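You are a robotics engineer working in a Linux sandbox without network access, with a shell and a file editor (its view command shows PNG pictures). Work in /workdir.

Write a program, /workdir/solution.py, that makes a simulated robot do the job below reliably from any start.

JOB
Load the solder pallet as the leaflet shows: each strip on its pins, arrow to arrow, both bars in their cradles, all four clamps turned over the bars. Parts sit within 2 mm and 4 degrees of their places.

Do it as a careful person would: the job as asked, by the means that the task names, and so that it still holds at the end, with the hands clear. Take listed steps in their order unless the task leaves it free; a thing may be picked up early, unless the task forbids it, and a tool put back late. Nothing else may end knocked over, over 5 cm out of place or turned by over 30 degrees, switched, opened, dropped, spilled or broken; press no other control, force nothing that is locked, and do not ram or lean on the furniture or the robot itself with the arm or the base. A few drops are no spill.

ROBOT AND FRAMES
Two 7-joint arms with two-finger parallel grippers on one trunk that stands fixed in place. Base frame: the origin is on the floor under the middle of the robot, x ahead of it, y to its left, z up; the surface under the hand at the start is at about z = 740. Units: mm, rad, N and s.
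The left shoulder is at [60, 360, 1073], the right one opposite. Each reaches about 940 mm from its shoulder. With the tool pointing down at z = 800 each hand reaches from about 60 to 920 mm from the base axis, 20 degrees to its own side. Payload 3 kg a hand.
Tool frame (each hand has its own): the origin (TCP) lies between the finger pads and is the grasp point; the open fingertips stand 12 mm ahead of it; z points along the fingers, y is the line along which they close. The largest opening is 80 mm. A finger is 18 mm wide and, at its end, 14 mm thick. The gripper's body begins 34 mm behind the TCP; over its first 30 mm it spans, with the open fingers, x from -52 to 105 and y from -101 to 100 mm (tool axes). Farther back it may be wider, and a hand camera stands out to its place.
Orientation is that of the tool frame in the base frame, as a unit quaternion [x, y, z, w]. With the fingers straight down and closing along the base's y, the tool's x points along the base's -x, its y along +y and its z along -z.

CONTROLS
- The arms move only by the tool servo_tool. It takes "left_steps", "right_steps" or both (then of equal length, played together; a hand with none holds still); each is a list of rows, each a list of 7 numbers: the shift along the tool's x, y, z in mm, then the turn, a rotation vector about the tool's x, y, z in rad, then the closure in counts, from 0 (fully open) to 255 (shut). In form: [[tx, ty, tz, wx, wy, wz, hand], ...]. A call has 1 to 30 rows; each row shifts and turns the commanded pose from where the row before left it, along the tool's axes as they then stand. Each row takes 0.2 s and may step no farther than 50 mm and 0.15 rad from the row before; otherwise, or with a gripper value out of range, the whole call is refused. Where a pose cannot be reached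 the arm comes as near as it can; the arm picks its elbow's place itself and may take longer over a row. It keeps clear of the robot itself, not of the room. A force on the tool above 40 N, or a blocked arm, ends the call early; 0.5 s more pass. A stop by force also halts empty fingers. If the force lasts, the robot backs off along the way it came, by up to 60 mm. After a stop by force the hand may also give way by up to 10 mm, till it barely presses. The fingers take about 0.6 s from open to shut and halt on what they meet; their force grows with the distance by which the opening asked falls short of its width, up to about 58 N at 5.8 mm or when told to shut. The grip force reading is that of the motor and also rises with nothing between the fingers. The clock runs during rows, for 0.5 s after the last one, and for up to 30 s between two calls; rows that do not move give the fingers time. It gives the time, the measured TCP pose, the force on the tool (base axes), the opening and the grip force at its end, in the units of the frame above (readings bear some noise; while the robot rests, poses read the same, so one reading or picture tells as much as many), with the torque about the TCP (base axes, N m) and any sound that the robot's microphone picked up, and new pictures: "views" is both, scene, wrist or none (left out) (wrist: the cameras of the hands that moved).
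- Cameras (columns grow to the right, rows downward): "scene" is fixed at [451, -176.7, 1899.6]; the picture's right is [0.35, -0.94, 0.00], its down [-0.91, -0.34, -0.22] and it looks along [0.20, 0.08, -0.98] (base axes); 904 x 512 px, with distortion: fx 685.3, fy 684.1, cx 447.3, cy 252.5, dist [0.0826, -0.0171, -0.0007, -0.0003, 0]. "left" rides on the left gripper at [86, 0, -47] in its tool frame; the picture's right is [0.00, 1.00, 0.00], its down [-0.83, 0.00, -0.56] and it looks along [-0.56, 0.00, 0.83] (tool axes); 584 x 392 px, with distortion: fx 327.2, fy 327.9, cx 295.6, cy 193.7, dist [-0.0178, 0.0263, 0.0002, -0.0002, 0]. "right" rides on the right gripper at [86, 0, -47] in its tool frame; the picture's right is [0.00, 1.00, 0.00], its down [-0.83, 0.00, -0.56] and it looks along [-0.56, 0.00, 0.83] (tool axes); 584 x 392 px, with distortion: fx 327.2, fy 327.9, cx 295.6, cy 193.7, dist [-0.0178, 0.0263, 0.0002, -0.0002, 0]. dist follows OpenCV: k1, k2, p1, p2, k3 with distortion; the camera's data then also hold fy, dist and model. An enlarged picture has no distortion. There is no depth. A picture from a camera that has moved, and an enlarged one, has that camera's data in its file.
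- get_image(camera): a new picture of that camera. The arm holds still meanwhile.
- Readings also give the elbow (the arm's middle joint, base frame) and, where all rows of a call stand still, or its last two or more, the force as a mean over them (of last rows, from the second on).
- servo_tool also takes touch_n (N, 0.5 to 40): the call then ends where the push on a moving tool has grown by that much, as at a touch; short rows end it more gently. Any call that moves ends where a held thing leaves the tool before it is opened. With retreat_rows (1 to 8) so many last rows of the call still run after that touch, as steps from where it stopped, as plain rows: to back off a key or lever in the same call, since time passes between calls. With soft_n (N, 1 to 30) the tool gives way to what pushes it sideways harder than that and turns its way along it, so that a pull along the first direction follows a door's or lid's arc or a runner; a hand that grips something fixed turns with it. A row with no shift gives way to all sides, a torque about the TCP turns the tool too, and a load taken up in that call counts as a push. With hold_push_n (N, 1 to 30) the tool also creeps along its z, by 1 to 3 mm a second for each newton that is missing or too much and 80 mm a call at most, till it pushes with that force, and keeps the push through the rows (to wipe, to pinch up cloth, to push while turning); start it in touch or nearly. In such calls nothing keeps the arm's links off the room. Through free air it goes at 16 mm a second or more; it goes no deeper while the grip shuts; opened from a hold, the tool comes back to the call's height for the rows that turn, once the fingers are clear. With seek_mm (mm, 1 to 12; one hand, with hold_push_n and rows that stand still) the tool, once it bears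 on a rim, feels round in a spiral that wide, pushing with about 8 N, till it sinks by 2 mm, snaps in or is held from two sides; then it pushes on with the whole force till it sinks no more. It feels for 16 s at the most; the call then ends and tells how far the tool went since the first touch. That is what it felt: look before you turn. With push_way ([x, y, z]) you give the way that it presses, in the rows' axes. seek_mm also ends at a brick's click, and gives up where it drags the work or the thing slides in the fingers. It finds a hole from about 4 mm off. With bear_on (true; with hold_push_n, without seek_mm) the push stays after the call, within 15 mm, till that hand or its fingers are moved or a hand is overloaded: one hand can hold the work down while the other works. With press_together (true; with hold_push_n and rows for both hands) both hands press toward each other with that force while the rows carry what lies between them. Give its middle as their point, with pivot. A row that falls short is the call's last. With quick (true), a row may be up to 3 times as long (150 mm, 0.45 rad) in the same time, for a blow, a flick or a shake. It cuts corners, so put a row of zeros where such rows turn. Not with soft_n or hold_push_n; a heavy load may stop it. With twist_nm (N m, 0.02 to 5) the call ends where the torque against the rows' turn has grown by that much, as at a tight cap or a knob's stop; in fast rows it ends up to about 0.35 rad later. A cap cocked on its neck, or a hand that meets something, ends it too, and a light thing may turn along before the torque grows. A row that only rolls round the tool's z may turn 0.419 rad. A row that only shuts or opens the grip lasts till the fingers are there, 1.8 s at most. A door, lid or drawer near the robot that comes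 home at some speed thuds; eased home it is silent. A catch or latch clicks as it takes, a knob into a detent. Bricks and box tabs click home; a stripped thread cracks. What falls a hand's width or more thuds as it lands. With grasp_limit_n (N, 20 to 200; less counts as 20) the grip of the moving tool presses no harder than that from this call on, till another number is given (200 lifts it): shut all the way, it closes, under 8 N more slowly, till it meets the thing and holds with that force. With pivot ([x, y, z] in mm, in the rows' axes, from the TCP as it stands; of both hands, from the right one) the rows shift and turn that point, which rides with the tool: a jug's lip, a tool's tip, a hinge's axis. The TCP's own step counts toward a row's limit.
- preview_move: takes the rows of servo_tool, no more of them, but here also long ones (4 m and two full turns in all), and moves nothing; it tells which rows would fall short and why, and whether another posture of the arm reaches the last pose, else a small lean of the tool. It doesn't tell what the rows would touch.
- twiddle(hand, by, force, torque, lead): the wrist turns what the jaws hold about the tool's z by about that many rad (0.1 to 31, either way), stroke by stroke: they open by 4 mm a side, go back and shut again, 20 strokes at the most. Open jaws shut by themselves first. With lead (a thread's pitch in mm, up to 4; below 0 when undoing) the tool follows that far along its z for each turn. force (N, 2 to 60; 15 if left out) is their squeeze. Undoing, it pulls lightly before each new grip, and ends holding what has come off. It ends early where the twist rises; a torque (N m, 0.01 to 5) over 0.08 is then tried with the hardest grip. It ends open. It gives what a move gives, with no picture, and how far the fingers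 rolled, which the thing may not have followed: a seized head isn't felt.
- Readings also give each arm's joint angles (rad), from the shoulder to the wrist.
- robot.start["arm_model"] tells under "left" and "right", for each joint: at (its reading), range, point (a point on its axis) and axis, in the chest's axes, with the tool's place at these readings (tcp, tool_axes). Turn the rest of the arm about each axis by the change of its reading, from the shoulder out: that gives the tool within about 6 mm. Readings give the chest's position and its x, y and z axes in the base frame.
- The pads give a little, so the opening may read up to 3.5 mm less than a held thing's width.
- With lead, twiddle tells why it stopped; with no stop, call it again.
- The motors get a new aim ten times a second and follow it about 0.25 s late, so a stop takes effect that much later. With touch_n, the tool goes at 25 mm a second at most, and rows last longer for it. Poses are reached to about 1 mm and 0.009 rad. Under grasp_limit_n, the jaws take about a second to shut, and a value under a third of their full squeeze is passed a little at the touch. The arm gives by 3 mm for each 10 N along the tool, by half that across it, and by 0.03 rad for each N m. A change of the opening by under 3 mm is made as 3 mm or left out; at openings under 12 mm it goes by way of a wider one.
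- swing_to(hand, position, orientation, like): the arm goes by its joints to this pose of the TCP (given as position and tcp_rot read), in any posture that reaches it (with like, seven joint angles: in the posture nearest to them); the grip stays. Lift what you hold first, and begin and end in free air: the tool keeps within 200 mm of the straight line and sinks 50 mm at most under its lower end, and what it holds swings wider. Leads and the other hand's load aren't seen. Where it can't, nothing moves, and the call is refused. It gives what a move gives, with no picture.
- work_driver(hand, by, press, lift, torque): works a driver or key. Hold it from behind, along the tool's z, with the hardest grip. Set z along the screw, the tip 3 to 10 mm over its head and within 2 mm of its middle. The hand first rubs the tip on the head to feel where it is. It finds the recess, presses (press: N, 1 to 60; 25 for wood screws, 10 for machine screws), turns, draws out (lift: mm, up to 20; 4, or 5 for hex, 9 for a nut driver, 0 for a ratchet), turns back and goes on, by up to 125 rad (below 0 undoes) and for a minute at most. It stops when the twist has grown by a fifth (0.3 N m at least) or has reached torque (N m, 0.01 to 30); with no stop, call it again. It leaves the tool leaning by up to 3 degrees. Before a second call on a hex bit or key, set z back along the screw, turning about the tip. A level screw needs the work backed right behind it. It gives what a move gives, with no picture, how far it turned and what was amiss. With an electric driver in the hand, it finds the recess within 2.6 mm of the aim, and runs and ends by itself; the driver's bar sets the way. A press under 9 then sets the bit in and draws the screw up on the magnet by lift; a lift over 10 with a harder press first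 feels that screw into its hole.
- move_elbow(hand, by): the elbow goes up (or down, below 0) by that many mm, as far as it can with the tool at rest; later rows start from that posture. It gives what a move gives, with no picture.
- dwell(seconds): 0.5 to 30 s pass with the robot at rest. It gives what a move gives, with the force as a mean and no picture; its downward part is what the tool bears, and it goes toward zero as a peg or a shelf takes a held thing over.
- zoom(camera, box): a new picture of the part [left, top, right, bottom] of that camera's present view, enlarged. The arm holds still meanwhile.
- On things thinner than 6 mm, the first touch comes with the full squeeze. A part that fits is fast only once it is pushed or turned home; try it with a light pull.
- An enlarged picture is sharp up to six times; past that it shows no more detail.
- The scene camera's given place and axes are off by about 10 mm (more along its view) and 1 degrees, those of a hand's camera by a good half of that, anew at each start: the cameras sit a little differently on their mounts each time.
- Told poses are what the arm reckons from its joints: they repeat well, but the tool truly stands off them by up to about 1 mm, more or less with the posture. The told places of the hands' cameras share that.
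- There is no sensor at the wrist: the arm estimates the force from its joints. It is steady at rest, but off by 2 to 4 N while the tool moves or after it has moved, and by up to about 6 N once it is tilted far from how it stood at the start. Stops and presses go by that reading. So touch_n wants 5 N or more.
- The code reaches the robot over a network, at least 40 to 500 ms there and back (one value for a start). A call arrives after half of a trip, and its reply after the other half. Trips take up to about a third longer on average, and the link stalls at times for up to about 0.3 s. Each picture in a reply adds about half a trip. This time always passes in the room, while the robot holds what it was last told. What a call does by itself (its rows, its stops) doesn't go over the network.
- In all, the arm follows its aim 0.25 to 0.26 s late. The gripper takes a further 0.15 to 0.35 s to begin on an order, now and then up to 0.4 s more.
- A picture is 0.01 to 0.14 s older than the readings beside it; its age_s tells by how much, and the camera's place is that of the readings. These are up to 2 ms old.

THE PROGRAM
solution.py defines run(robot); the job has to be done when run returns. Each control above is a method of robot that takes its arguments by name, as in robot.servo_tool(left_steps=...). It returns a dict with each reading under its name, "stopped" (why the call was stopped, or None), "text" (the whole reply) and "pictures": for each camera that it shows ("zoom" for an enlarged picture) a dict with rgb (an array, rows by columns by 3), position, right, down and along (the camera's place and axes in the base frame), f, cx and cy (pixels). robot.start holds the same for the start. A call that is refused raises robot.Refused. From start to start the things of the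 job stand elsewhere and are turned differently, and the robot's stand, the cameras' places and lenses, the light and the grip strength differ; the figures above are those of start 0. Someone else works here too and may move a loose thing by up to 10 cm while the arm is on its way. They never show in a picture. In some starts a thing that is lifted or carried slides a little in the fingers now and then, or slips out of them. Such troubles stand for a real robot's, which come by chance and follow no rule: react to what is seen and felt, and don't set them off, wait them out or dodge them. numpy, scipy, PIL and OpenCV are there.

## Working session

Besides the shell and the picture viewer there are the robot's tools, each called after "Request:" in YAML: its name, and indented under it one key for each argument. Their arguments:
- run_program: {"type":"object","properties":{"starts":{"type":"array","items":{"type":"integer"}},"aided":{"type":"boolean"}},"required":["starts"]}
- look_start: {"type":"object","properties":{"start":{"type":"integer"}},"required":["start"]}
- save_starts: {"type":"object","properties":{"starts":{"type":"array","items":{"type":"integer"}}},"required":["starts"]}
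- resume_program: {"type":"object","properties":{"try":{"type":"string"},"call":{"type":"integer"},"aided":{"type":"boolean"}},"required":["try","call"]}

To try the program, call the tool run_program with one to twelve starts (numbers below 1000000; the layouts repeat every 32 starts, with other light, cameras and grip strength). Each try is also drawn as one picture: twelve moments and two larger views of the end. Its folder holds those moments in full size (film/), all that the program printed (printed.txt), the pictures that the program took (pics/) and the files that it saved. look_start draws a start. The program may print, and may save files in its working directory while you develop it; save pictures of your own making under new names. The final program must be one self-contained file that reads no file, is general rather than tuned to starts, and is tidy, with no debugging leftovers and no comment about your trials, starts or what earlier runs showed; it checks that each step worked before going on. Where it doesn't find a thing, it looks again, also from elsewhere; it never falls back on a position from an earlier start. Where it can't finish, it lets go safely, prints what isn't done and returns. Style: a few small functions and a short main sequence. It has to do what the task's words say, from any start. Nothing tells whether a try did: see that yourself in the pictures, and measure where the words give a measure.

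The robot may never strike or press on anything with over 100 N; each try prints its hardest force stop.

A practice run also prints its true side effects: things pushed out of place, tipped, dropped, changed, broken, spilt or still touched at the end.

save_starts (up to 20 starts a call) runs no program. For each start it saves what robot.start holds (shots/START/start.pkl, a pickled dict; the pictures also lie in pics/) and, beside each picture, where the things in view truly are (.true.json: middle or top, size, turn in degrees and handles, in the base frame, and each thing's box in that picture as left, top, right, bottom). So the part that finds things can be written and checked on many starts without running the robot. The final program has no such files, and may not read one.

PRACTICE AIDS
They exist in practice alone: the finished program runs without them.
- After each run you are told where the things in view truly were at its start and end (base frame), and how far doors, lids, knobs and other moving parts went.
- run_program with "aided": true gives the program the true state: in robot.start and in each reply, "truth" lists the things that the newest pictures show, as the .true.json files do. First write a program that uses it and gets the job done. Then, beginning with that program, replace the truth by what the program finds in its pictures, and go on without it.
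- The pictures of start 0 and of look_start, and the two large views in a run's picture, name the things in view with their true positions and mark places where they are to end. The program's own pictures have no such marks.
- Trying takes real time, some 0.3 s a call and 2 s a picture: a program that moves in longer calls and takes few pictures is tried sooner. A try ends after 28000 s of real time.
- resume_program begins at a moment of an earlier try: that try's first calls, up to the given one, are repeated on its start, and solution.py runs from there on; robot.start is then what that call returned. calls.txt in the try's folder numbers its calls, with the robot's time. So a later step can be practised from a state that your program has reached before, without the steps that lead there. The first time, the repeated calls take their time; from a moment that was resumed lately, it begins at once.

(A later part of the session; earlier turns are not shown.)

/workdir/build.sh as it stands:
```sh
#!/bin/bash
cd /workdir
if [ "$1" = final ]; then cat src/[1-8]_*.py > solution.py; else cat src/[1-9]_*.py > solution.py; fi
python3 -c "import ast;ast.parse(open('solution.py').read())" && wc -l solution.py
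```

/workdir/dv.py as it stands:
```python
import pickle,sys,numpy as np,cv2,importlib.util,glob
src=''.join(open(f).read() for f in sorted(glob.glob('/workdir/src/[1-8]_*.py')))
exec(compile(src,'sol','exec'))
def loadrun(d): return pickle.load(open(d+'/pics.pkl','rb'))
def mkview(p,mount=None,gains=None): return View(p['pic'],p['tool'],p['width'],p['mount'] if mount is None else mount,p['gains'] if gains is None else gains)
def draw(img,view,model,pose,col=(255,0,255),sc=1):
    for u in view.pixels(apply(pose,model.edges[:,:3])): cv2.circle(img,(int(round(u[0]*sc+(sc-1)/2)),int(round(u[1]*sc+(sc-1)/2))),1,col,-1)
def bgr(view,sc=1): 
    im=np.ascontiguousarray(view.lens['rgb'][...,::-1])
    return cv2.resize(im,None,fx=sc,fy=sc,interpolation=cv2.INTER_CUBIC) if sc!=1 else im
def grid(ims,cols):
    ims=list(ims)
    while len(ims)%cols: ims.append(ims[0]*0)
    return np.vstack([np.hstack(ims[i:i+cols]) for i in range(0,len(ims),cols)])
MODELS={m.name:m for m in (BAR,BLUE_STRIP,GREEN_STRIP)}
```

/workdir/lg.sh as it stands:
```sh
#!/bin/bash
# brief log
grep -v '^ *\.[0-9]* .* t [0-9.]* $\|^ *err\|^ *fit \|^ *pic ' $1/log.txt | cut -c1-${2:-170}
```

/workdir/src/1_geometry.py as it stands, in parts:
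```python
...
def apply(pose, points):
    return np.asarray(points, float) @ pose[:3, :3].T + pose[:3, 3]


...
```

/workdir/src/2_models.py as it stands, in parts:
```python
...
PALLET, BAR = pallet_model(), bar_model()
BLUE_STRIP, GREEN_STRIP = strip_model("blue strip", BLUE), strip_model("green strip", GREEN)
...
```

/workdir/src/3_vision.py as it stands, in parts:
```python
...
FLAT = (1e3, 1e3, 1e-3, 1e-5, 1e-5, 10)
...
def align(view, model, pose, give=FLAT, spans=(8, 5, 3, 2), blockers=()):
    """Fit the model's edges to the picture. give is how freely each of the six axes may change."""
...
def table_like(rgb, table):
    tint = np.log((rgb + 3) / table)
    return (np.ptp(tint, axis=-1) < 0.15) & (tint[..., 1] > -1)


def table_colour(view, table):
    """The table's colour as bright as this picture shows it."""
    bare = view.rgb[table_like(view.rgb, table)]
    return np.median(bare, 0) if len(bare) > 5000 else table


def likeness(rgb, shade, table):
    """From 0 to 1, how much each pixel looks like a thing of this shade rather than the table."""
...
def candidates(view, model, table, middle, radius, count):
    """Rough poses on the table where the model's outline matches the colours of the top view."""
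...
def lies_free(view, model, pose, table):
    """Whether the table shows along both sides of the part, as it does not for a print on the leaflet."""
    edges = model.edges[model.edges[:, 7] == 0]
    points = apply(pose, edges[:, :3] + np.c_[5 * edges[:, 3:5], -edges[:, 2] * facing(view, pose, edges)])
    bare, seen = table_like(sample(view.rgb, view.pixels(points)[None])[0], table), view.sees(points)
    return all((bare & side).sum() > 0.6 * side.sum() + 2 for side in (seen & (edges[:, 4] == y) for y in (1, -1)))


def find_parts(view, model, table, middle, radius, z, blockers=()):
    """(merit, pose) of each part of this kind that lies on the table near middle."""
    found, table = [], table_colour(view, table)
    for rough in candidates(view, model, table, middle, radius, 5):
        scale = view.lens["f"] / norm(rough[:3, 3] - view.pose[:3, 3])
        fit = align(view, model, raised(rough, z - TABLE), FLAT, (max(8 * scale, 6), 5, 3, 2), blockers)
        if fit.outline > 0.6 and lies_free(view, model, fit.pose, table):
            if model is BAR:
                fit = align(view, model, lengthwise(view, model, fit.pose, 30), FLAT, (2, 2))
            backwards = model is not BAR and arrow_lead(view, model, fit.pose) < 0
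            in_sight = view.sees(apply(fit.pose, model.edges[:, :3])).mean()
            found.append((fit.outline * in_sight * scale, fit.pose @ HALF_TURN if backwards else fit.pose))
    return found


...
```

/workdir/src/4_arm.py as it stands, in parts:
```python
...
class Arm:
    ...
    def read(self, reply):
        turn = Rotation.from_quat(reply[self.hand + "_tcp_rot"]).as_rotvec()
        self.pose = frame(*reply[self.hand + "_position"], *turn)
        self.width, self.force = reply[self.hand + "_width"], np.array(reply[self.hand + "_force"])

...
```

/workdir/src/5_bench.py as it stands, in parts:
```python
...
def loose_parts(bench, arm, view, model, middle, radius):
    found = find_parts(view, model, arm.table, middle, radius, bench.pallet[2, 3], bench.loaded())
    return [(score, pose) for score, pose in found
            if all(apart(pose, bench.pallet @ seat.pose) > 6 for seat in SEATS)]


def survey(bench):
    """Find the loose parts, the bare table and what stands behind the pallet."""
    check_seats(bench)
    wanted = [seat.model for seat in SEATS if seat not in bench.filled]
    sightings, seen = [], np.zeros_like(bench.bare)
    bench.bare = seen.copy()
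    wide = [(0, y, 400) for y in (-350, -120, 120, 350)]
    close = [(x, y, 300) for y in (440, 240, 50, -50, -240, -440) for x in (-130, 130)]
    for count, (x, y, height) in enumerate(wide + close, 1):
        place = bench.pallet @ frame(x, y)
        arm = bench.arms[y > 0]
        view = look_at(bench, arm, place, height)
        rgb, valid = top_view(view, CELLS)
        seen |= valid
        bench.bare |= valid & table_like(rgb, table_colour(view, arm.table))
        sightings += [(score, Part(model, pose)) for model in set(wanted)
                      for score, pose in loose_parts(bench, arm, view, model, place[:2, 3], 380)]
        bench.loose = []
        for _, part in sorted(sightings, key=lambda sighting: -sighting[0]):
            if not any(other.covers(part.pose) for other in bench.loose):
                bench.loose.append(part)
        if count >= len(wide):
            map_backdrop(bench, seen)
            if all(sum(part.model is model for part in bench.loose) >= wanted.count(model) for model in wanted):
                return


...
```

```bash
cd /workdir && grep -v '^ *\.[0-9]* .* t [0-9.]* $\|^ *err' runs/013_start13/log.txt | sed -n '/>load  green strip.-60.0 0.0/,$p' | cut -c1-150 | head -70
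```

```text
>load  green strip[-60.0 0.0 2.8 h0.0 t0.0]
  <plan Carry(right green strip[670.8 -360.3 739.5 h-55.6 t0.0] [0.0 0.0 22.6 h0.0 t0.0] c0.0 None) 0.0s
  >pick  Carry(right green strip[670.8 -360.3 739.5 h-55.6 t0.0] [0.0 0.0 22.6 h0.0 t0.0] c0.0 None)
      pic 44
    <spot_again True 0.1s
  <pick True 0.2s
  >seat_part  right green strip[-60.0 0.0 2.8 h0.0 t0.0]
    pic 45
      fit green strip [606.0 -119.9 765.9 h-0.1 t0.4] 1.00 1.00 53 2045
    <find_held [606.0 -119.9 765.9 h-0.1 t0.4] 0.0s
    slide green strip [0.15, 0.02, 0.14, 0.01, -0.2, 0.01]
      fit pallet [663.3 -120.1 739.8 h-0.2 t0.0] 0.66 0.95 125 7723
      fit pallet [663.3 -120.1 739.8 h-0.2 t0.0] 0.67 0.94 124 7607
    <track_pallet [663.3 -120.1 739.8 h-0.2 t0.0] 0.1s
    pic 46
      fit green strip [603.6 -119.5 742.1 h-0.1 t0.4] 1.00 1.00 53 2060
    <find_held [603.6 -119.5 742.1 h-0.1 t0.4] 0.0s
    slide green strip [-0.59, 0.06, 0.28, -0.01, -0.03, 0.06]
  <seat_part True 0.3s
  pic 47
    fit pallet [663.4 -120.1 739.9 h-0.2 t0.0] 0.87 0.98 179 19913
    fit pallet [663.4 -120.1 739.9 h-0.2 t0.0] 0.86 0.98 180 19889
  <track_pallet [663.4 -120.1 739.9 h-0.2 t0.0] 0.1s
    fit green strip [603.2 -120.1 742.7 h-0.6 t0.0] 1.00 1.00 80 6413
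  <is_seated True 0.0s
<load None 0.6s
>load  green strip[-60.0 -58.0 2.8 h0.0 t0.0]
  <plan Carry(left green strip[724.3 215.2 739.5 h10.6 t0.0] [0.0 0.0 22.6 h0.0 t0.0] c0.0 None) 0.0s
  >pick  Carry(left green strip[724.3 215.2 739.5 h10.6 t0.0] [0.0 0.0 22.6 h0.0 t0.0] c0.0 None)
      pic 48
    <spot_again False 0.1s
    >survey 
      >check_seats 
        >search_pallet 
          pic 49
        <search_pallet  0.3s
        pic 50
          fit pallet [663.5 -120.3 739.7 h-0.3 t0.0] 0.93 1.00 382 30625
          fit pallet [663.5 -120.3 739.7 h-0.3 t0.0] 0.92 1.00 382 30552
        <track_pallet [663.5 -120.3 739.7 h-0.3 t0.0] 0.1s
          fit bar [723.3 -120.6 758.7 h89.0 t0.0] 0.19 0.36 16 1455
        <is_seated False 0.1s
          fit blue strip [723.0 -178.6 742.5 h-0.3 t0.0] 1.00 1.00 80 7588
        <is_seated True 0.0s
          fit blue strip [723.4 -120.6 742.5 h-0.2 t0.0] 1.00 1.00 80 6437
        <is_seated True 0.0s
          fit blue strip [723.7 -62.3 742.5 h-0.3 t0.0] 1.00 1.00 80 7104
        <is_seated True 0.0s
        pic 51
          fit pallet [663.3 -120.9 740.2 h-0.3 t0.0] 0.95 0.99 297 26152
          fit pallet [663.3 -120.9 740.2 h-0.3 t0.0] 0.95 1.00 298 26227
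        <track_pallet [663.3 -120.9 740.2 h-0.3 t0.0] 0.1s
          fit bar [602.7 -119.9 759.2 h89.5 t0.0] 0.18 0.75 33 1654
        <is_seated False 0.0s
          fit green strip [600.4 -317.8 743.0 h-3.2 t0.0] 0.00 0.00 0 0
        <is_seated False 0.0s
          fit green strip [603.1 -120.8 743.0 h-0.6 t0.0] 1.00 1.00 80 4565
        <is_seated True 0.0s
          fit green strip [603.5 -62.6 743.0 h-0.2 t0.0] 1.00 1.00 80 4987
        <is_seated True 0.0s
      <check_seats None 0.9s
      pic 52
      pic 53
      pic 54
      pic 55
    <survey None 4.8s
  <pick False 5.0s
  <plan Carry(left green strip[728.2 215.8 739.5 h10.5 t0.0] [0.0 0.0 22.6 h0.0 t0.0] c0.0 None) 0.0s
  >pick  Carry(left green strip[728.2 215.8 739.5 h10.5 t0.0] [0.0 0.0 22.6 h0.0 t0.0] c0.0 None)
      pic 56
```

```bash
cd /workdir && cat > t9.py <<'EOF'
from dv import *
R=loadrun(sys.argv[1]); p=R['pics'][int(sys.argv[2])]; m={'g':GREEN_STRIP,'b':BLUE_STRIP,'r':BAR}[sys.argv[3]]
v=mkview(p); tb=table_colour(v,p['table']); print(p['gains'],p['table'],tb)
mid=list(map(float,sys.argv[4:6])) if sys.argv[4:] else p['tool'][:2,3]
im=bgr(v,1.5)
for r in candidates(v,m,tb,mid,40,5):
    sc=v.lens['f']/norm(r[:3,3]-v.pose[:3,3])
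    f=align(v,m,r,FLAT,(max(8*sc,6),5,3,2)); print(r[:2,3],f.pose[:2,3],f.outline,f.detail,lies_free(v,m,f.pose,tb)); draw(im,v,m,f.pose,sc=1.5)
lk=cv2.resize(np.uint8(np.dstack([likeness(v.rgb,m.shade,tb)*255,table_like(v.rgb,tb)*200,0*v.open])),None,fx=1.5,fy=1.5)
cv2.imwrite('pics/t9.png',np.hstack([im,lk]))
EOF
python3 t9.py runs/013_start13 48 g
```

```text
[0.98261225 0.98525983 1.0337586 ] [175.86179 162.61363 130.39314] [191.91245 177.66864 140.84546]
[725.  215.2] [724.76044909 215.1448323 ] 1.0 0.9875 False
```

View /workdir/pics/t9.png

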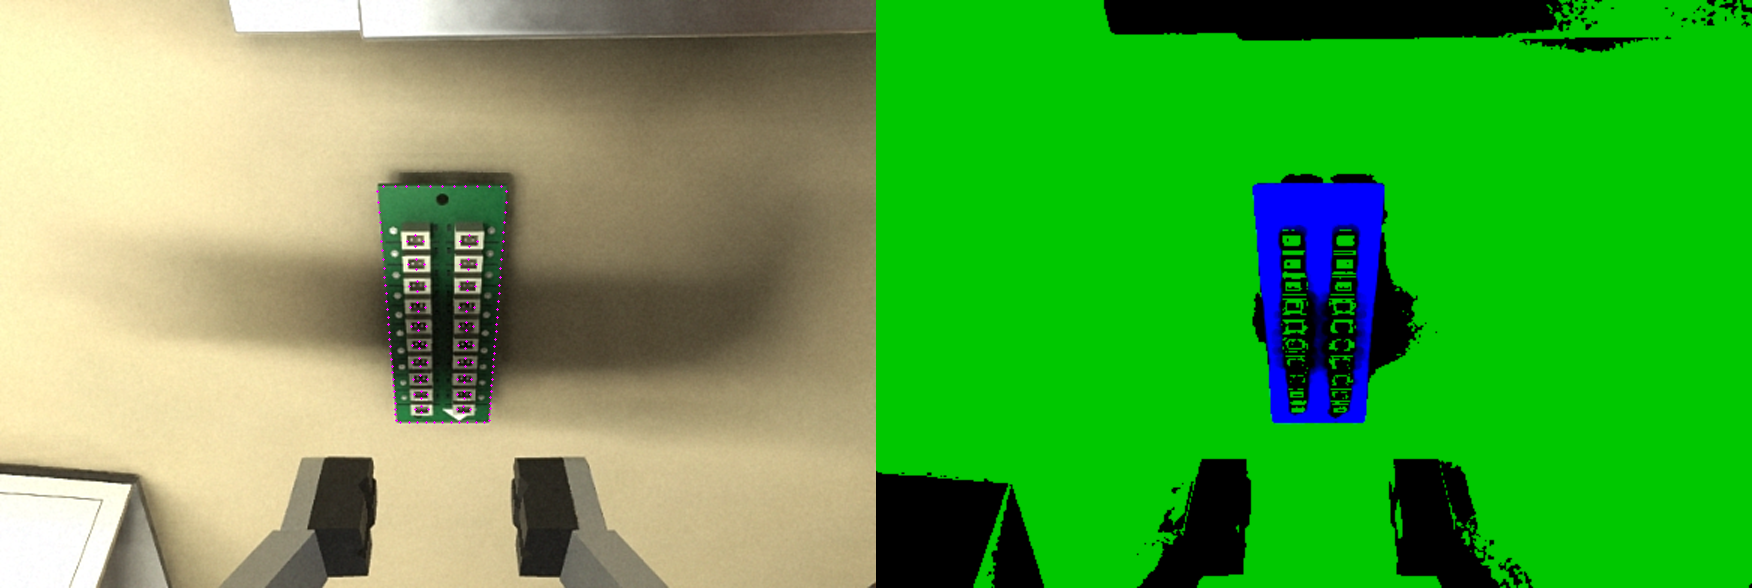

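```bash
cd /workdir && python3 - <<'EOF'
p='src/3_vision.py'; s=open(p).read()
s=s.replace("if fit.outline > 0.6 and lies_free(view, model, fit.pose, table):","if fit.outline > 0.6:")
s=s.replace('''    edges = model.edges[model.edges[:, 7] == 0]
    points = apply(pose, edges[:, :3] + np.c_[5''','''    edges, table = model.edges[model.edges[:, 7] == 0], table_colour(view, table)
    points = apply(pose, edges[:, :3] + np.c_[5''')
open(p,'w').write(s)
p='src/5_bench.py'; s=open(p).read()
s=s.replace('''                      for score, pose in loose_parts(bench, arm, view, model, place[:2, 3], 380)]''','''                      for score, pose in loose_parts(bench, arm, view, model, place[:2, 3], 380)
                      if lies_free(view, model, pose, arm.table)]''')
open(p,'w').write(s)
EOF
./build.sh
```

```text
1233 solution.py
```

Request:
run_program:
  starts: [13,30]

```text
start 13: the program ran to its end; ended at 911 s after 438 calls; force stops 0; side effects: none; picture: runs/014_start13/film.png
truly, at the start (base frame, mm): green socket strip middle [646.0, 84.0, 748.0], turned 164.0 degrees; green socket strip middle [669.0, -358.0, 748.0], turned -146.0 degrees; green socket strip middle [725.0, 215.0, 748.0], turned -80.0 degrees; blue socket strip middle [507.0, -530.0, 748.0], turned -98.0 degrees; blue socket strip middle [530.0, 83.0, 748.0], turned -46.0 degrees; blue socket strip middle [768.0, -350.0, 748.0], turned 16.0 degrees; hold-down bar middle [627.0, 256.0, 749.0], turned 101.0 degrees; hold-down bar middle [724.0, -458.0, 749.0], turned -10.0 degrees; front right turn clamp middle [608.0, -239.0, 774.0], turned to 0.0 degrees (shut 0.0, open 90.0); front left turn clamp middle [608.0, -1.0, 774.0], turned to 0.0 degrees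 (shut 0.0, open 90.0); black solder pallet middle [665.0, -120.0, 752.0], turned -90.0 degrees; back right turn clamp middle [728.0, -239.0, 774.0], turned to 0.0 degrees (shut 0.0, open 90.0); back left turn clamp middle [728.0, -1.0, 774.0], turned to 0.0 degrees (shut 0.0, open 90.0); leaflet middle [938.0, -108.0, 873.0], turned -89.0 degrees
truly, at the end (base frame, mm): green socket strip middle [601.0, -61.0, 751.0], turned -91.0 degrees; green socket strip middle [601.0, -119.0, 751.0], turned -91.0 degrees; green socket strip middle [600.0, -178.0, 751.0], turned -91.0 degrees; blue socket strip middle [720.0, -179.0, 751.0], turned -91.0 degrees; blue socket strip middle [722.0, -63.0, 751.0], turned -91.0 degrees; blue socket strip middle [721.0, -121.0, 751.0], turned -91.0 degrees; hold-down bar middle [601.0, -120.0, 769.0], turned 89.0 degrees; hold-down bar middle [720.0, -121.0, 769.0], turned -91.0 degrees; front right turn clamp middle [599.0, -236.0, 774.0], turned to 90.0 degrees (shut 0.0, open 90.0)
truly, parts that move: front right turn clamp turns from 0 (shut) to 90 (open) degrees: 0 at the start, 0 to 90 on the way, 90 at the end; front left turn clamp turns from 0 (shut) to 90 (open) degrees: 0 at the start, 0 to 0 on the way, 0 at the end; back right turn clamp turns from 0 (shut) to 90 (open) degrees: 0 at the start, 0 to 90 on the way, 90 at the end; back left turn clamp turns from 0 (shut) to 90 (open) degrees: 0 at the start, 0 to 90 on the way, 90 at the end
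Not done: a clamp could not be turned over its bar

start 30: the program ran to its end; ended at 607 s after 265 calls; force stops 0; side effects: none; picture: runs/014_start30/film.png
truly, at the start (base frame, mm): green socket strip middle [452.0, 35.0, 748.0], turned -36.0 degrees; green socket strip middle [429.0, -319.0, 748.0], turned -101.0 degrees; green socket strip middle [626.0, 25.0, 748.0], turned -80.0 degrees; blue socket strip middle [442.0, -410.0, 748.0], turned -101.0 degrees; blue socket strip middle [738.0, 25.0, 748.0], turned -133.0 degrees; blue socket strip middle [695.0, -466.0, 748.0], turned -175.0 degrees; hold-down bar middle [543.0, 212.0, 749.0], turned 22.0 degrees; hold-down bar middle [511.0, -596.0, 749.0], turned 10.0 degrees; front left turn clamp middle [558.0, -101.0, 774.0], turned to 0.0 degrees (shut 0.0, open 90.0); front right turn clamp middle [558.0, -339.0, 774.0], turned to 0.0 degrees (shut 0.0, open 90.0); black solder pallet middle [615.0, -220.0, 752.0], turned -90.0 degrees; back left turn clamp middle [678.0, -101.0, 774.0], turned to 0.0 degrees (shut 0.0, open 90.0); back right turn clamp middle [678.0, -339.0, 774.0], turned to 0.0 degrees (shut 0.0, open 90.0)
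truly, at the end (base frame, mm): green socket strip middle [555.0, -278.0, 751.0], turned -90.0 degrees; green socket strip middle [555.0, -220.0, 751.0], turned -90.0 degrees; green socket strip middle [555.0, -162.0, 751.0], turned -90.0 degrees; blue socket strip middle [674.0, -279.0, 751.0], turned -90.0 degrees; blue socket strip middle [675.0, -163.0, 751.0], turned -91.0 degrees; blue socket strip middle [675.0, -221.0, 751.0], turned -91.0 degrees; hold-down bar middle [555.0, -220.0, 769.0], turned 90.0 degrees; hold-down bar middle [675.0, -221.0, 769.0], turned 90.0 degrees; front right turn clamp middle [554.0, -336.0, 774.0], turned to 90.0 degrees (shut 0.0, open 90.0); back right turn clamp middle [674.0, -337.0, 774.0], turned to 89.9 degrees (shut 0.0, open 90.0); sealed lead carton middle [692.0, 716.0, 1000.0], turned -87.0 degrees; black solder pallet middle [615.0, -220.0, 752.0], turned -90.0 degrees
truly, parts that move: front left turn clamp turns from 0 (shut) to 90 (open) degrees: 0 at the start, 0 to 0 on the way, 0 at the end; front right turn clamp turns from 0 (shut) to 90 (open) degrees: 0 at the start, 0 to 90 on the way, 90 at the end; back left turn clamp turns from 0 (shut) to 90 (open) degrees: 0 at the start, 0 to 90 on the way, 90 at the end; back right turn clamp turns from 0 (shut) to 90 (open) degrees: 0 at the start, 0 to 89.9 on the way, 89.9 at the end
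Not done: a clamp could not be turned over its bar
```

```bash
cd /workdir && sed -n '/>close_clamp/,$p' runs/014_start13/log.txt | grep -v 'fit pallet\|^ *err\|fit clamp.* 0\.[0-4]' | cut -c1-140 | sed 's/ j \[.*\] t / t /' | head -90; ./lg.sh runs/014_start13 | grep -n 'False\|None 0.[0-9]s\|STOP' | grep -v 'is_seated\|<load\|clamp' | head -20
```

```text
>close_clamp  (60 -1)
  <plan_turn (right 0.00 0 [0.0, 0.16, 0.33, 0.49, 0.65, 0.82, 0.98, 1.14, 1.31, 1.47, 1.63, 1.8]) 0.0s
  .386 r [722.1 -239.6 835.8 h0.3 t0.0] w 27.50 F [-1.8, -0.7, 1.5] t 764.10 
  pic 112
    <track_pallet [662.3 -119.4 739.8 h0.1 t0.0] 0.1s
  <clamp_angle -0.01 0.3s
  .388 r [722.5 -237.9 805.5 h-0.2 t0.1] w 27.50 F [-2.1, -1.6, 0.9] t 766.20 
  .389 r [722.5 -237.9 784.9 h-0.7 t0.1] w 27.50 F [-1.1, -0.2, 2.6] t 768.60 
  .390 r [722.4 -237.9 784.8 h-0.7 t0.1] w 9.10 F [-1.1, -0.2, 2.6] t 770.00 
  .391 r [723.2 -238.3 784.8 h91.9 t0.3] w 6.90 F [5.3, 1.4, -0.8] t 776.20 
  .392 r [721.9 -238.3 785.4 h93.6 t0.2] w 28.00 F [0.0, -0.6, 0.5] t 777.60 
  .393 r [722.1 -238.3 835.1 h93.6 t0.2] w 28.00 F [0.5, 0.4, -0.6] t 779.60 
  pic 113
    <track_pallet [661.8 -120.1 740.3 h0.1 t0.0] 0.1s
  <clamp_angle 1.54 0.3s
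<close_clamp None 0.6s
>close_clamp  (-60 -1)
  <plan_turn (right 0.00 0 [0.0, 0.16, 0.33, 0.49, 0.65, 0.82, 0.98, 1.14, 1.31, 1.47, 1.63, 1.8]) 0.0s
  .395 r [601.2 -238.9 834.3 h0.1 t0.5] w 28.00 F [-1.1, 0.0, 0.3] t 784.80 
  pic 114
    <track_pallet [661.6 -120.1 739.8 h0.4 t0.0] 0.1s
  <clamp_angle None 0.2s
  >search_pallet 
    .397 r [573.0 -155.3 1058.1 h21.6 t9.7] w 79.70 F [-0.5, -0.6, -1.1] t 789.20 
    pic 115
  <search_pallet  0.3s
  <plan_turn (right 0.00 0 [0.0, 0.16, 0.33, 0.49, 0.65, 0.82, 0.98, 1.14, 1.31, 1.47, 1.63, 1.8]) 0.0s
  .399 r [602.1 -240.3 834.5 h0.5 t0.1] w 28.40 F [-0.9, 0.5, 0.2] t 793.90 
  pic 116
    <track_pallet [661.6 -120.2 740.0 h0.4 t0.0] 0.1s
  <clamp_angle 0.01 0.3s
  .401 r [602.5 -239.6 806.5 h0.9 t0.4] w 28.40 F [-0.7, 0.4, 1.9] t 796.10 
  .402 r [602.0 -239.8 784.6 h1.4 t0.3] w 28.40 F [-0.7, -0.2, 1.1] t 798.50 
  .403 r [602.0 -239.8 784.7 h1.4 t0.3] w 10.40 F [-0.6, -0.1, 0.9] t 799.80 
  .404 r [602.3 -239.7 784.9 h93.6 t0.2] w 7.80 F [-2.0, -0.2, 1.5] t 805.60 
  .405 r [602.2 -239.7 784.9 h94.2 t0.2] w 27.80 F [-2.5, -1.1, 1.9] t 806.80 
  .406 r [602.0 -239.3 834.7 h94.1 t0.3] w 27.80 F [0.2, -1.6, -0.4] t 808.70 
  pic 117
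    <track_pallet [661.3 -120.1 739.2 h-0.0 t0.0] 0.1s
  <clamp_angle 1.57 0.3s
<close_clamp None 1.3s
>close_clamp  (60 1)
  <plan_turn (right 0.00 3.14 [0.0, 0.16, 0.33, 0.49, 0.65, 0.82, 0.98, 1.14, 1.31, 1.47, 1.63, 1.8]) 0.0s
  .408 r [720.8 -1.1 832.7 h-179.9 t0.4] w 27.80 F [-1.4, -0.1, 0.5] t 813.70 
  pic 118
    <track_pallet [660.7 -120.4 740.0 h0.3 t0.1] 0.1s
  <clamp_angle 0.01 0.3s
  .410 r [720.1 -0.6 807.3 h179.7 t0.3] w 27.80 F [-0.3, -0.7, 0.6] t 815.90 
  .411 r [720.4 -1.2 784.2 h-179.9 t0.4] w 27.80 F [-0.1, -0.8, 0.7] t 818.30 
  .412 r [720.4 -1.2 784.2 h-179.9 t0.4] w 9.70 F [0.0, -0.6, 1.0] t 819.60 
  .413 r [721.1 -1.8 784.3 h88.4 t0.2] w 7.00 F [4.4, 0.5, 1.4] t 826.00 
  .414 r [720.3 -1.1 784.3 h86.8 t0.3] w 27.90 F [-0.4, 0.1, 3.1] t 827.50 
  .415 r [720.1 -1.3 834.5 h86.8 t0.3] w 27.90 F [-2.3, -0.8, -0.4] t 829.50 
  pic 119
    <track_pallet [658.2 -120.2 739.6 h-1.2 t0.0] 0.1s
  <clamp_angle None 0.3s
  <plan_turn (right 0.00 3.14 [0.0, 0.16, 0.33, 0.49, 0.65, 0.82, 0.98, 1.14, 1.31, 1.47, 1.63, 1.8]) 0.0s
  .417 r [720.4 -2.7 834.2 h178.7 t0.4] w 27.90 F [-1.4, 0.9, 1.7] t 834.80 
  pic 120
    <track_pallet [658.9 -120.7 740.2 h-1.0 t0.1] 0.1s
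  <clamp_angle None 0.2s
  >search_pallet 
    .419 r [570.9 -155.6 1058.0 h21.8 t10.0] w 79.60 F [1.0, -0.3, 1.3] t 842.80 
    pic 121
  <search_pallet  0.3s
  <plan_turn (right 0.00 3.14 [0.0, 0.16, 0.33, 0.49, 0.65, 0.82, 0.98, 1.14, 1.31, 1.47, 1.63, 1.8]) 0.0s
  .421 r [721.7 -4.4 834.1 h179.1 t0.3] w 27.90 F [-0.8, -0.9, 1.4] t 850.60 
  pic 122
    <track_pallet [659.1 -120.4 740.3 h-1.0 t0.1] 0.1s
  <clamp_angle None 0.3s
  >search_pallet 
    .423 r [571.4 -155.4 1057.8 h21.9 t9.9] w 80.00 F [-1.9, -1.1, 1.1] t 858.40 
    pic 123
  <search_pallet  0.3s
  <plan_turn (right 0.00 3.14 [0.0, 0.16, 0.33, 0.49, 0.65, 0.82, 0.98, 1.14, 1.31, 1.47, 1.63, 1.8]) 0.0s
  .425 r [722.4 -3.9 834.5 h178.7 t0.6] w 28.00 F [-1.0, -0.3, -0.7] t 866.10 
  pic 124
    <track_pallet [659.1 -120.5 740.3 h-1.0 t0.1] 0.1s
  <clamp_angle None 0.2s
  >search_pallet 
    .427 r [571.2 -155.6 1057.3 h21.9 t9.8] w 79.70 F [-0.9, -1.4, 0.3] t 874.00 
    pic 125
  <search_pallet  0.3s
  <plan_turn (right 0.00 3.14 [0.0, 0.16, 0.33, 0.49, 0.65, 0.82, 0.98, 1.14, 1.31, 1.47, 1.63, 1.8]) 0.0s
  .429 r [722.4 -4.6 834.3 h178.6 t0.5] w 28.00 F [-1.4, -1.8, 1.0] t 881.90 
  pic 126
    <track_pallet [658.9 -120.5 740.2 h-1.0 t0.1] 0.1s
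  <clamp_angle None 0.2s
  >search_pallet 
    .431 r [571.2 -155.1 1057.2 h21.7 t9.8] w 80.00 F [0.5, 1.6, 0.8] t 889.40 
23:  <check_seats None 0.8s
29:    .63 r [527.8 82.9 787.1 h44.2 t0.4] w 0.00 F [-0.5, -0.2, -0.1] j [0.6, 0.7, 0.2, 1.8, -0.2, 0.6, 0.1] t 151.30 STOP stopped in row 4 (right hand): the held thing lef
46:  <pick False 13.0s
181:  <seat_part False 1.5s
186:      .262 l [480.7 -74.8 759.0 h-90.2 t1.5] w 13.50 F [-0.4, -0.7, 3.1] j [1.2, 0.8, -0.4, 1.9, 0.5, 0.6, -1.1] t 534.70 STOP stopped in row 16 (left hand): the force on
188:  <set_aside None 0.1s
203:    <check_seats None 0.8s
218:    .301 r [602.5 -145.3 778.9 h90.7 t1.3] w 13.50 F [-0.3, 0.9, 1.1] j [0.7, 0.6, -0.3, 2.0, 0.4, 0.5, -1.4] t 613.90 STOP stopped in row 10 (right hand): the force on t
232:    .324 r [602.0 -145.3 778.6 h90.7 t3.2] w 13.50 F [-0.1, 1.2, 0.8] j [0.8, 0.6, -0.4, 2.0, 0.3, 0.5, -1.4] t 646.50 STOP stopped in row 10 (right hand): the force on t
233:  <seat_part False 1.6s
239:  <set_aside None 0.2s
254:    <check_seats None 0.9s
```

```bash
cd /workdir && ls && wc -l src/*.py && cat src/1_geometry.py src/2_models.py
```

```text
ba_dev.py
base_dev.py
build.sh
cal0.pkl
dv.py
lg.sh
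meas2_dev.py
meas_dev.py
mont.py
pics
runs
shots
showp.py
solution.py
src
start0
t1.py
t2.py
t3.py
t4.py
t5.py
t6.py
t7.py
t8.py
t9.py
t_plan.py
test_det.py
util_dev.py
   55 src/1_geometry.py
  117 src/2_models.py
  263 src/3_vision.py
  115 src/4_arm.py
  244 src/5_bench.py
  115 src/6_plans.py
  229 src/7_steps.py
   17 src/8_main.py
   78 src/9_dev.py
 1233 total
"""Load the solder pallet: blue strips, green strips, the two bars, then the four clamps.

Poses are 4 x 4 matrices in the base frame (mm). A thing's own frame has its origin under its
middle, level with its foot, and x along its length, towards its arrow where it has one.
"""
from dataclasses import dataclass, field, replace
from functools import cache
from itertools import chain, islice, product

import cv2
import numpy as np
from numpy.linalg import inv, norm
from scipy.optimize import least_squares
from scipy.spatial.transform import Rotation

TABLE = 740.0
DEG = np.pi / 180


# ---------------------------------------------------------------- frames

def frame(x=0, y=0, z=0, rx=0, ry=0, rz=0):
    pose = np.eye(4)
    pose[:3, :3] = Rotation.from_rotvec([rx, ry, rz]).as_matrix()
    pose[:3, 3] = x, y, z
    return pose


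def unframe(pose):
    return np.r_[pose[:3, 3], Rotation.from_matrix(pose[:3, :3]).as_rotvec()]


def apply(pose, points):
    return np.asarray(points, float) @ pose[:3, :3].T + pose[:3, 3]


def heading(pose):
    return np.arctan2(pose[1, 0], pose[0, 0])


def wrap(angle):
    return (angle + np.pi) % (2 * np.pi) - np.pi


def apart(one, other):
    return norm((one - other)[:2, 3])


def raised(pose, height):
    return frame(z=height) @ pose


DOWN = frame(ry=np.pi)
HALF_TURN = frame(rz=np.pi)


# ---------------------------------------------------------------- the things of the job

DARK, WHITE, YELLOW, BLUE, GREEN, RED, METAL = range(7)


@dataclass(eq=False)
class Model:
    """Edge rows: point, normal away from the shade, depth of the wall below, shade, fine or not."""
    name: str
    shade: int
    edges: np.ndarray
    boxes: list
    cutouts: list = field(default_factory=list)

    @property
    def width(self):
        """Across the upper block, where the fingers grip."""
        return 2 * self.boxes[-1][1, 1]


@dataclass(eq=False)
class Part:
    model: Model
    pose: np.ndarray

    def covers(self, pose):
        return (abs(apply(inv(self.pose), pose[:3, 3])[:2]) < self.model.boxes[0][1, :2] + 8).all()


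def box(x, y, half_x, half_y, low, high):
    return np.array([[x - half_x, y - half_y, low], [x + half_x, y + half_y, high]], float)


def corners(block):
    return np.array(list(product(*block.T)))


def underside(block, pitch):
    xs, ys = (np.linspace(low, high, int((high - low) / pitch) + 2) for low, high in block.T[:2])
    return np.array(list(product(xs, ys, block[:1, 2])))


def footprint(model, margin):
    return underside(box(0, 0, *(model.boxes[0][1, :2] + margin), 0, 0), 10)


def polygon(points, z, shade, step, wall=0, fine=False, hollow=False):
    points, rows = np.array(points, float), []
    for start, end in zip(points, np.roll(points, -1, 0)):
        length = norm(end - start)
        normal = np.array([end[1] - start[1], start[0] - end[0]]) / length * (-1 if hollow else 1)
        count = max(1, round(length / step))
        rows += [[*(start + (end - start) * (i + 0.5) / count), z, *normal, wall, shade, fine]
                 for i in range(count)]
    return rows


def rim(block, shade, step, **kind):
    (x0, y0, _), (x1, y1, z) = block
    return polygon([(x0, y0), (x1, y0), (x1, y1), (x0, y1)], z, shade, step, **kind)


def ring(x, y, z, radius):
    return [[x + radius * np.cos(a), y + radius * np.sin(a), z, np.cos(a), np.sin(a), 0, YELLOW, True]
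            for a in np.arange(12) * 30 * DEG]


ROWS, COLUMNS = (60, -60), (58, 0, -58)
PLATE, CRADLE_FLOOR = 12.0, 19.0
HOLES = np.array([[-42, 0, 9.2], [42, -9, 9.2]])
BOARD, SOCKETS = box(0, 0, 46, 17, 9.2, 10.5), box(0, 0, 35.5, 10.8, 10.5, 16)
BAR_FOOT, BAR_RIB = box(0, 0, 106, 6.8, 0, 4.9), box(0, 0, 75, 6.8, 4.9, 18.9)
WING = box(0, 0, 14, 3.5, 28, 46)
CLAMPS = [(x, side) for side in (-1, 1) for x in ROWS]
CLAMP_Y = 119


def pallet_model():
    plate = box(0, 0, 121.8, 137.7, 0, PLATE)
    edges, windows = rim(plate, DARK, 12, wall=PLATE), []
    for x, y in product(ROWS, COLUMNS):
        windows.append(box(x, y, 38.1, 27.1, 0, PLATE))
        edges += rim(windows[-1], DARK, 18, wall=PLATE, hollow=True)
        edges += polygon([(x + 47.7, y + 0.7), (x + 53.5, y + 6), (x + 47.7, y + 11.3)],
                         PLATE, WHITE, 3, fine=True)
        for dx, dy, _ in HOLES:
            edges += ring(x + dx, y + dy, PLATE, 3.5)
    wings = [box(x, side * CLAMP_Y, 14, 14, PLATE, WING[1, 2]) for x, side in CLAMPS]
    tongues = [box(x + 10, side * CLAMP_Y, 17, 6, PLATE, WING[0, 2]) for x, side in CLAMPS]
    cradles = [box(x, side * 99, 12, 11, PLATE, 24) for x, side in CLAMPS]
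    return Model("pallet", DARK, np.array(edges), [plate] + wings + tongues + cradles, windows)


def strip_model(name, shade):
    edges = rim(BOARD, shade, 3, wall=1.3)
    for x, y in product((np.arange(10) - 4.5) * 7.3, (7.2, -7.2)):
        edges += rim(box(x, y, 1.6, 2.25, 12, 16), WHITE, 3.5, fine=True, hollow=True)
    return Model(name, shade, np.array(edges), [BOARD, SOCKETS])


def bar_model():
    edges = rim(BAR_RIB, WHITE, 3) + [e for e in rim(BAR_FOOT, WHITE, 3) if abs(e[0]) > 78]
    edges += [[end * block[1, 0], y, z, end, 0, 0, METAL, True]
              for block in (BAR_FOOT, BAR_RIB) for z in block[:, 2] for end in (1, -1) for y in range(-5, 6)]
    return Model("bar", WHITE, np.array(edges), [BAR_FOOT, BAR_RIB])


PALLET, BAR = pallet_model(), bar_model()
BLUE_STRIP, GREEN_STRIP = strip_model("blue strip", BLUE), strip_model("green strip", GREEN)
CLAMP = Model("clamp", RED, np.array([e for e in rim(WING, RED, 1.5, wall=17) if abs(e[0]) < 12]), [WING])

# Where each part belongs, in the pallet's frame and in the leaflet's order.
SEATS = [Part(model, frame(x, y, PLATE - BOARD[0, 2]))
         for model, x in zip((BLUE_STRIP, GREEN_STRIP), ROWS) for y in COLUMNS]
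SEATS += [Part(BAR, frame(x, 0, CRADLE_FLOOR, rz=90 * DEG)) for x in ROWS]
```

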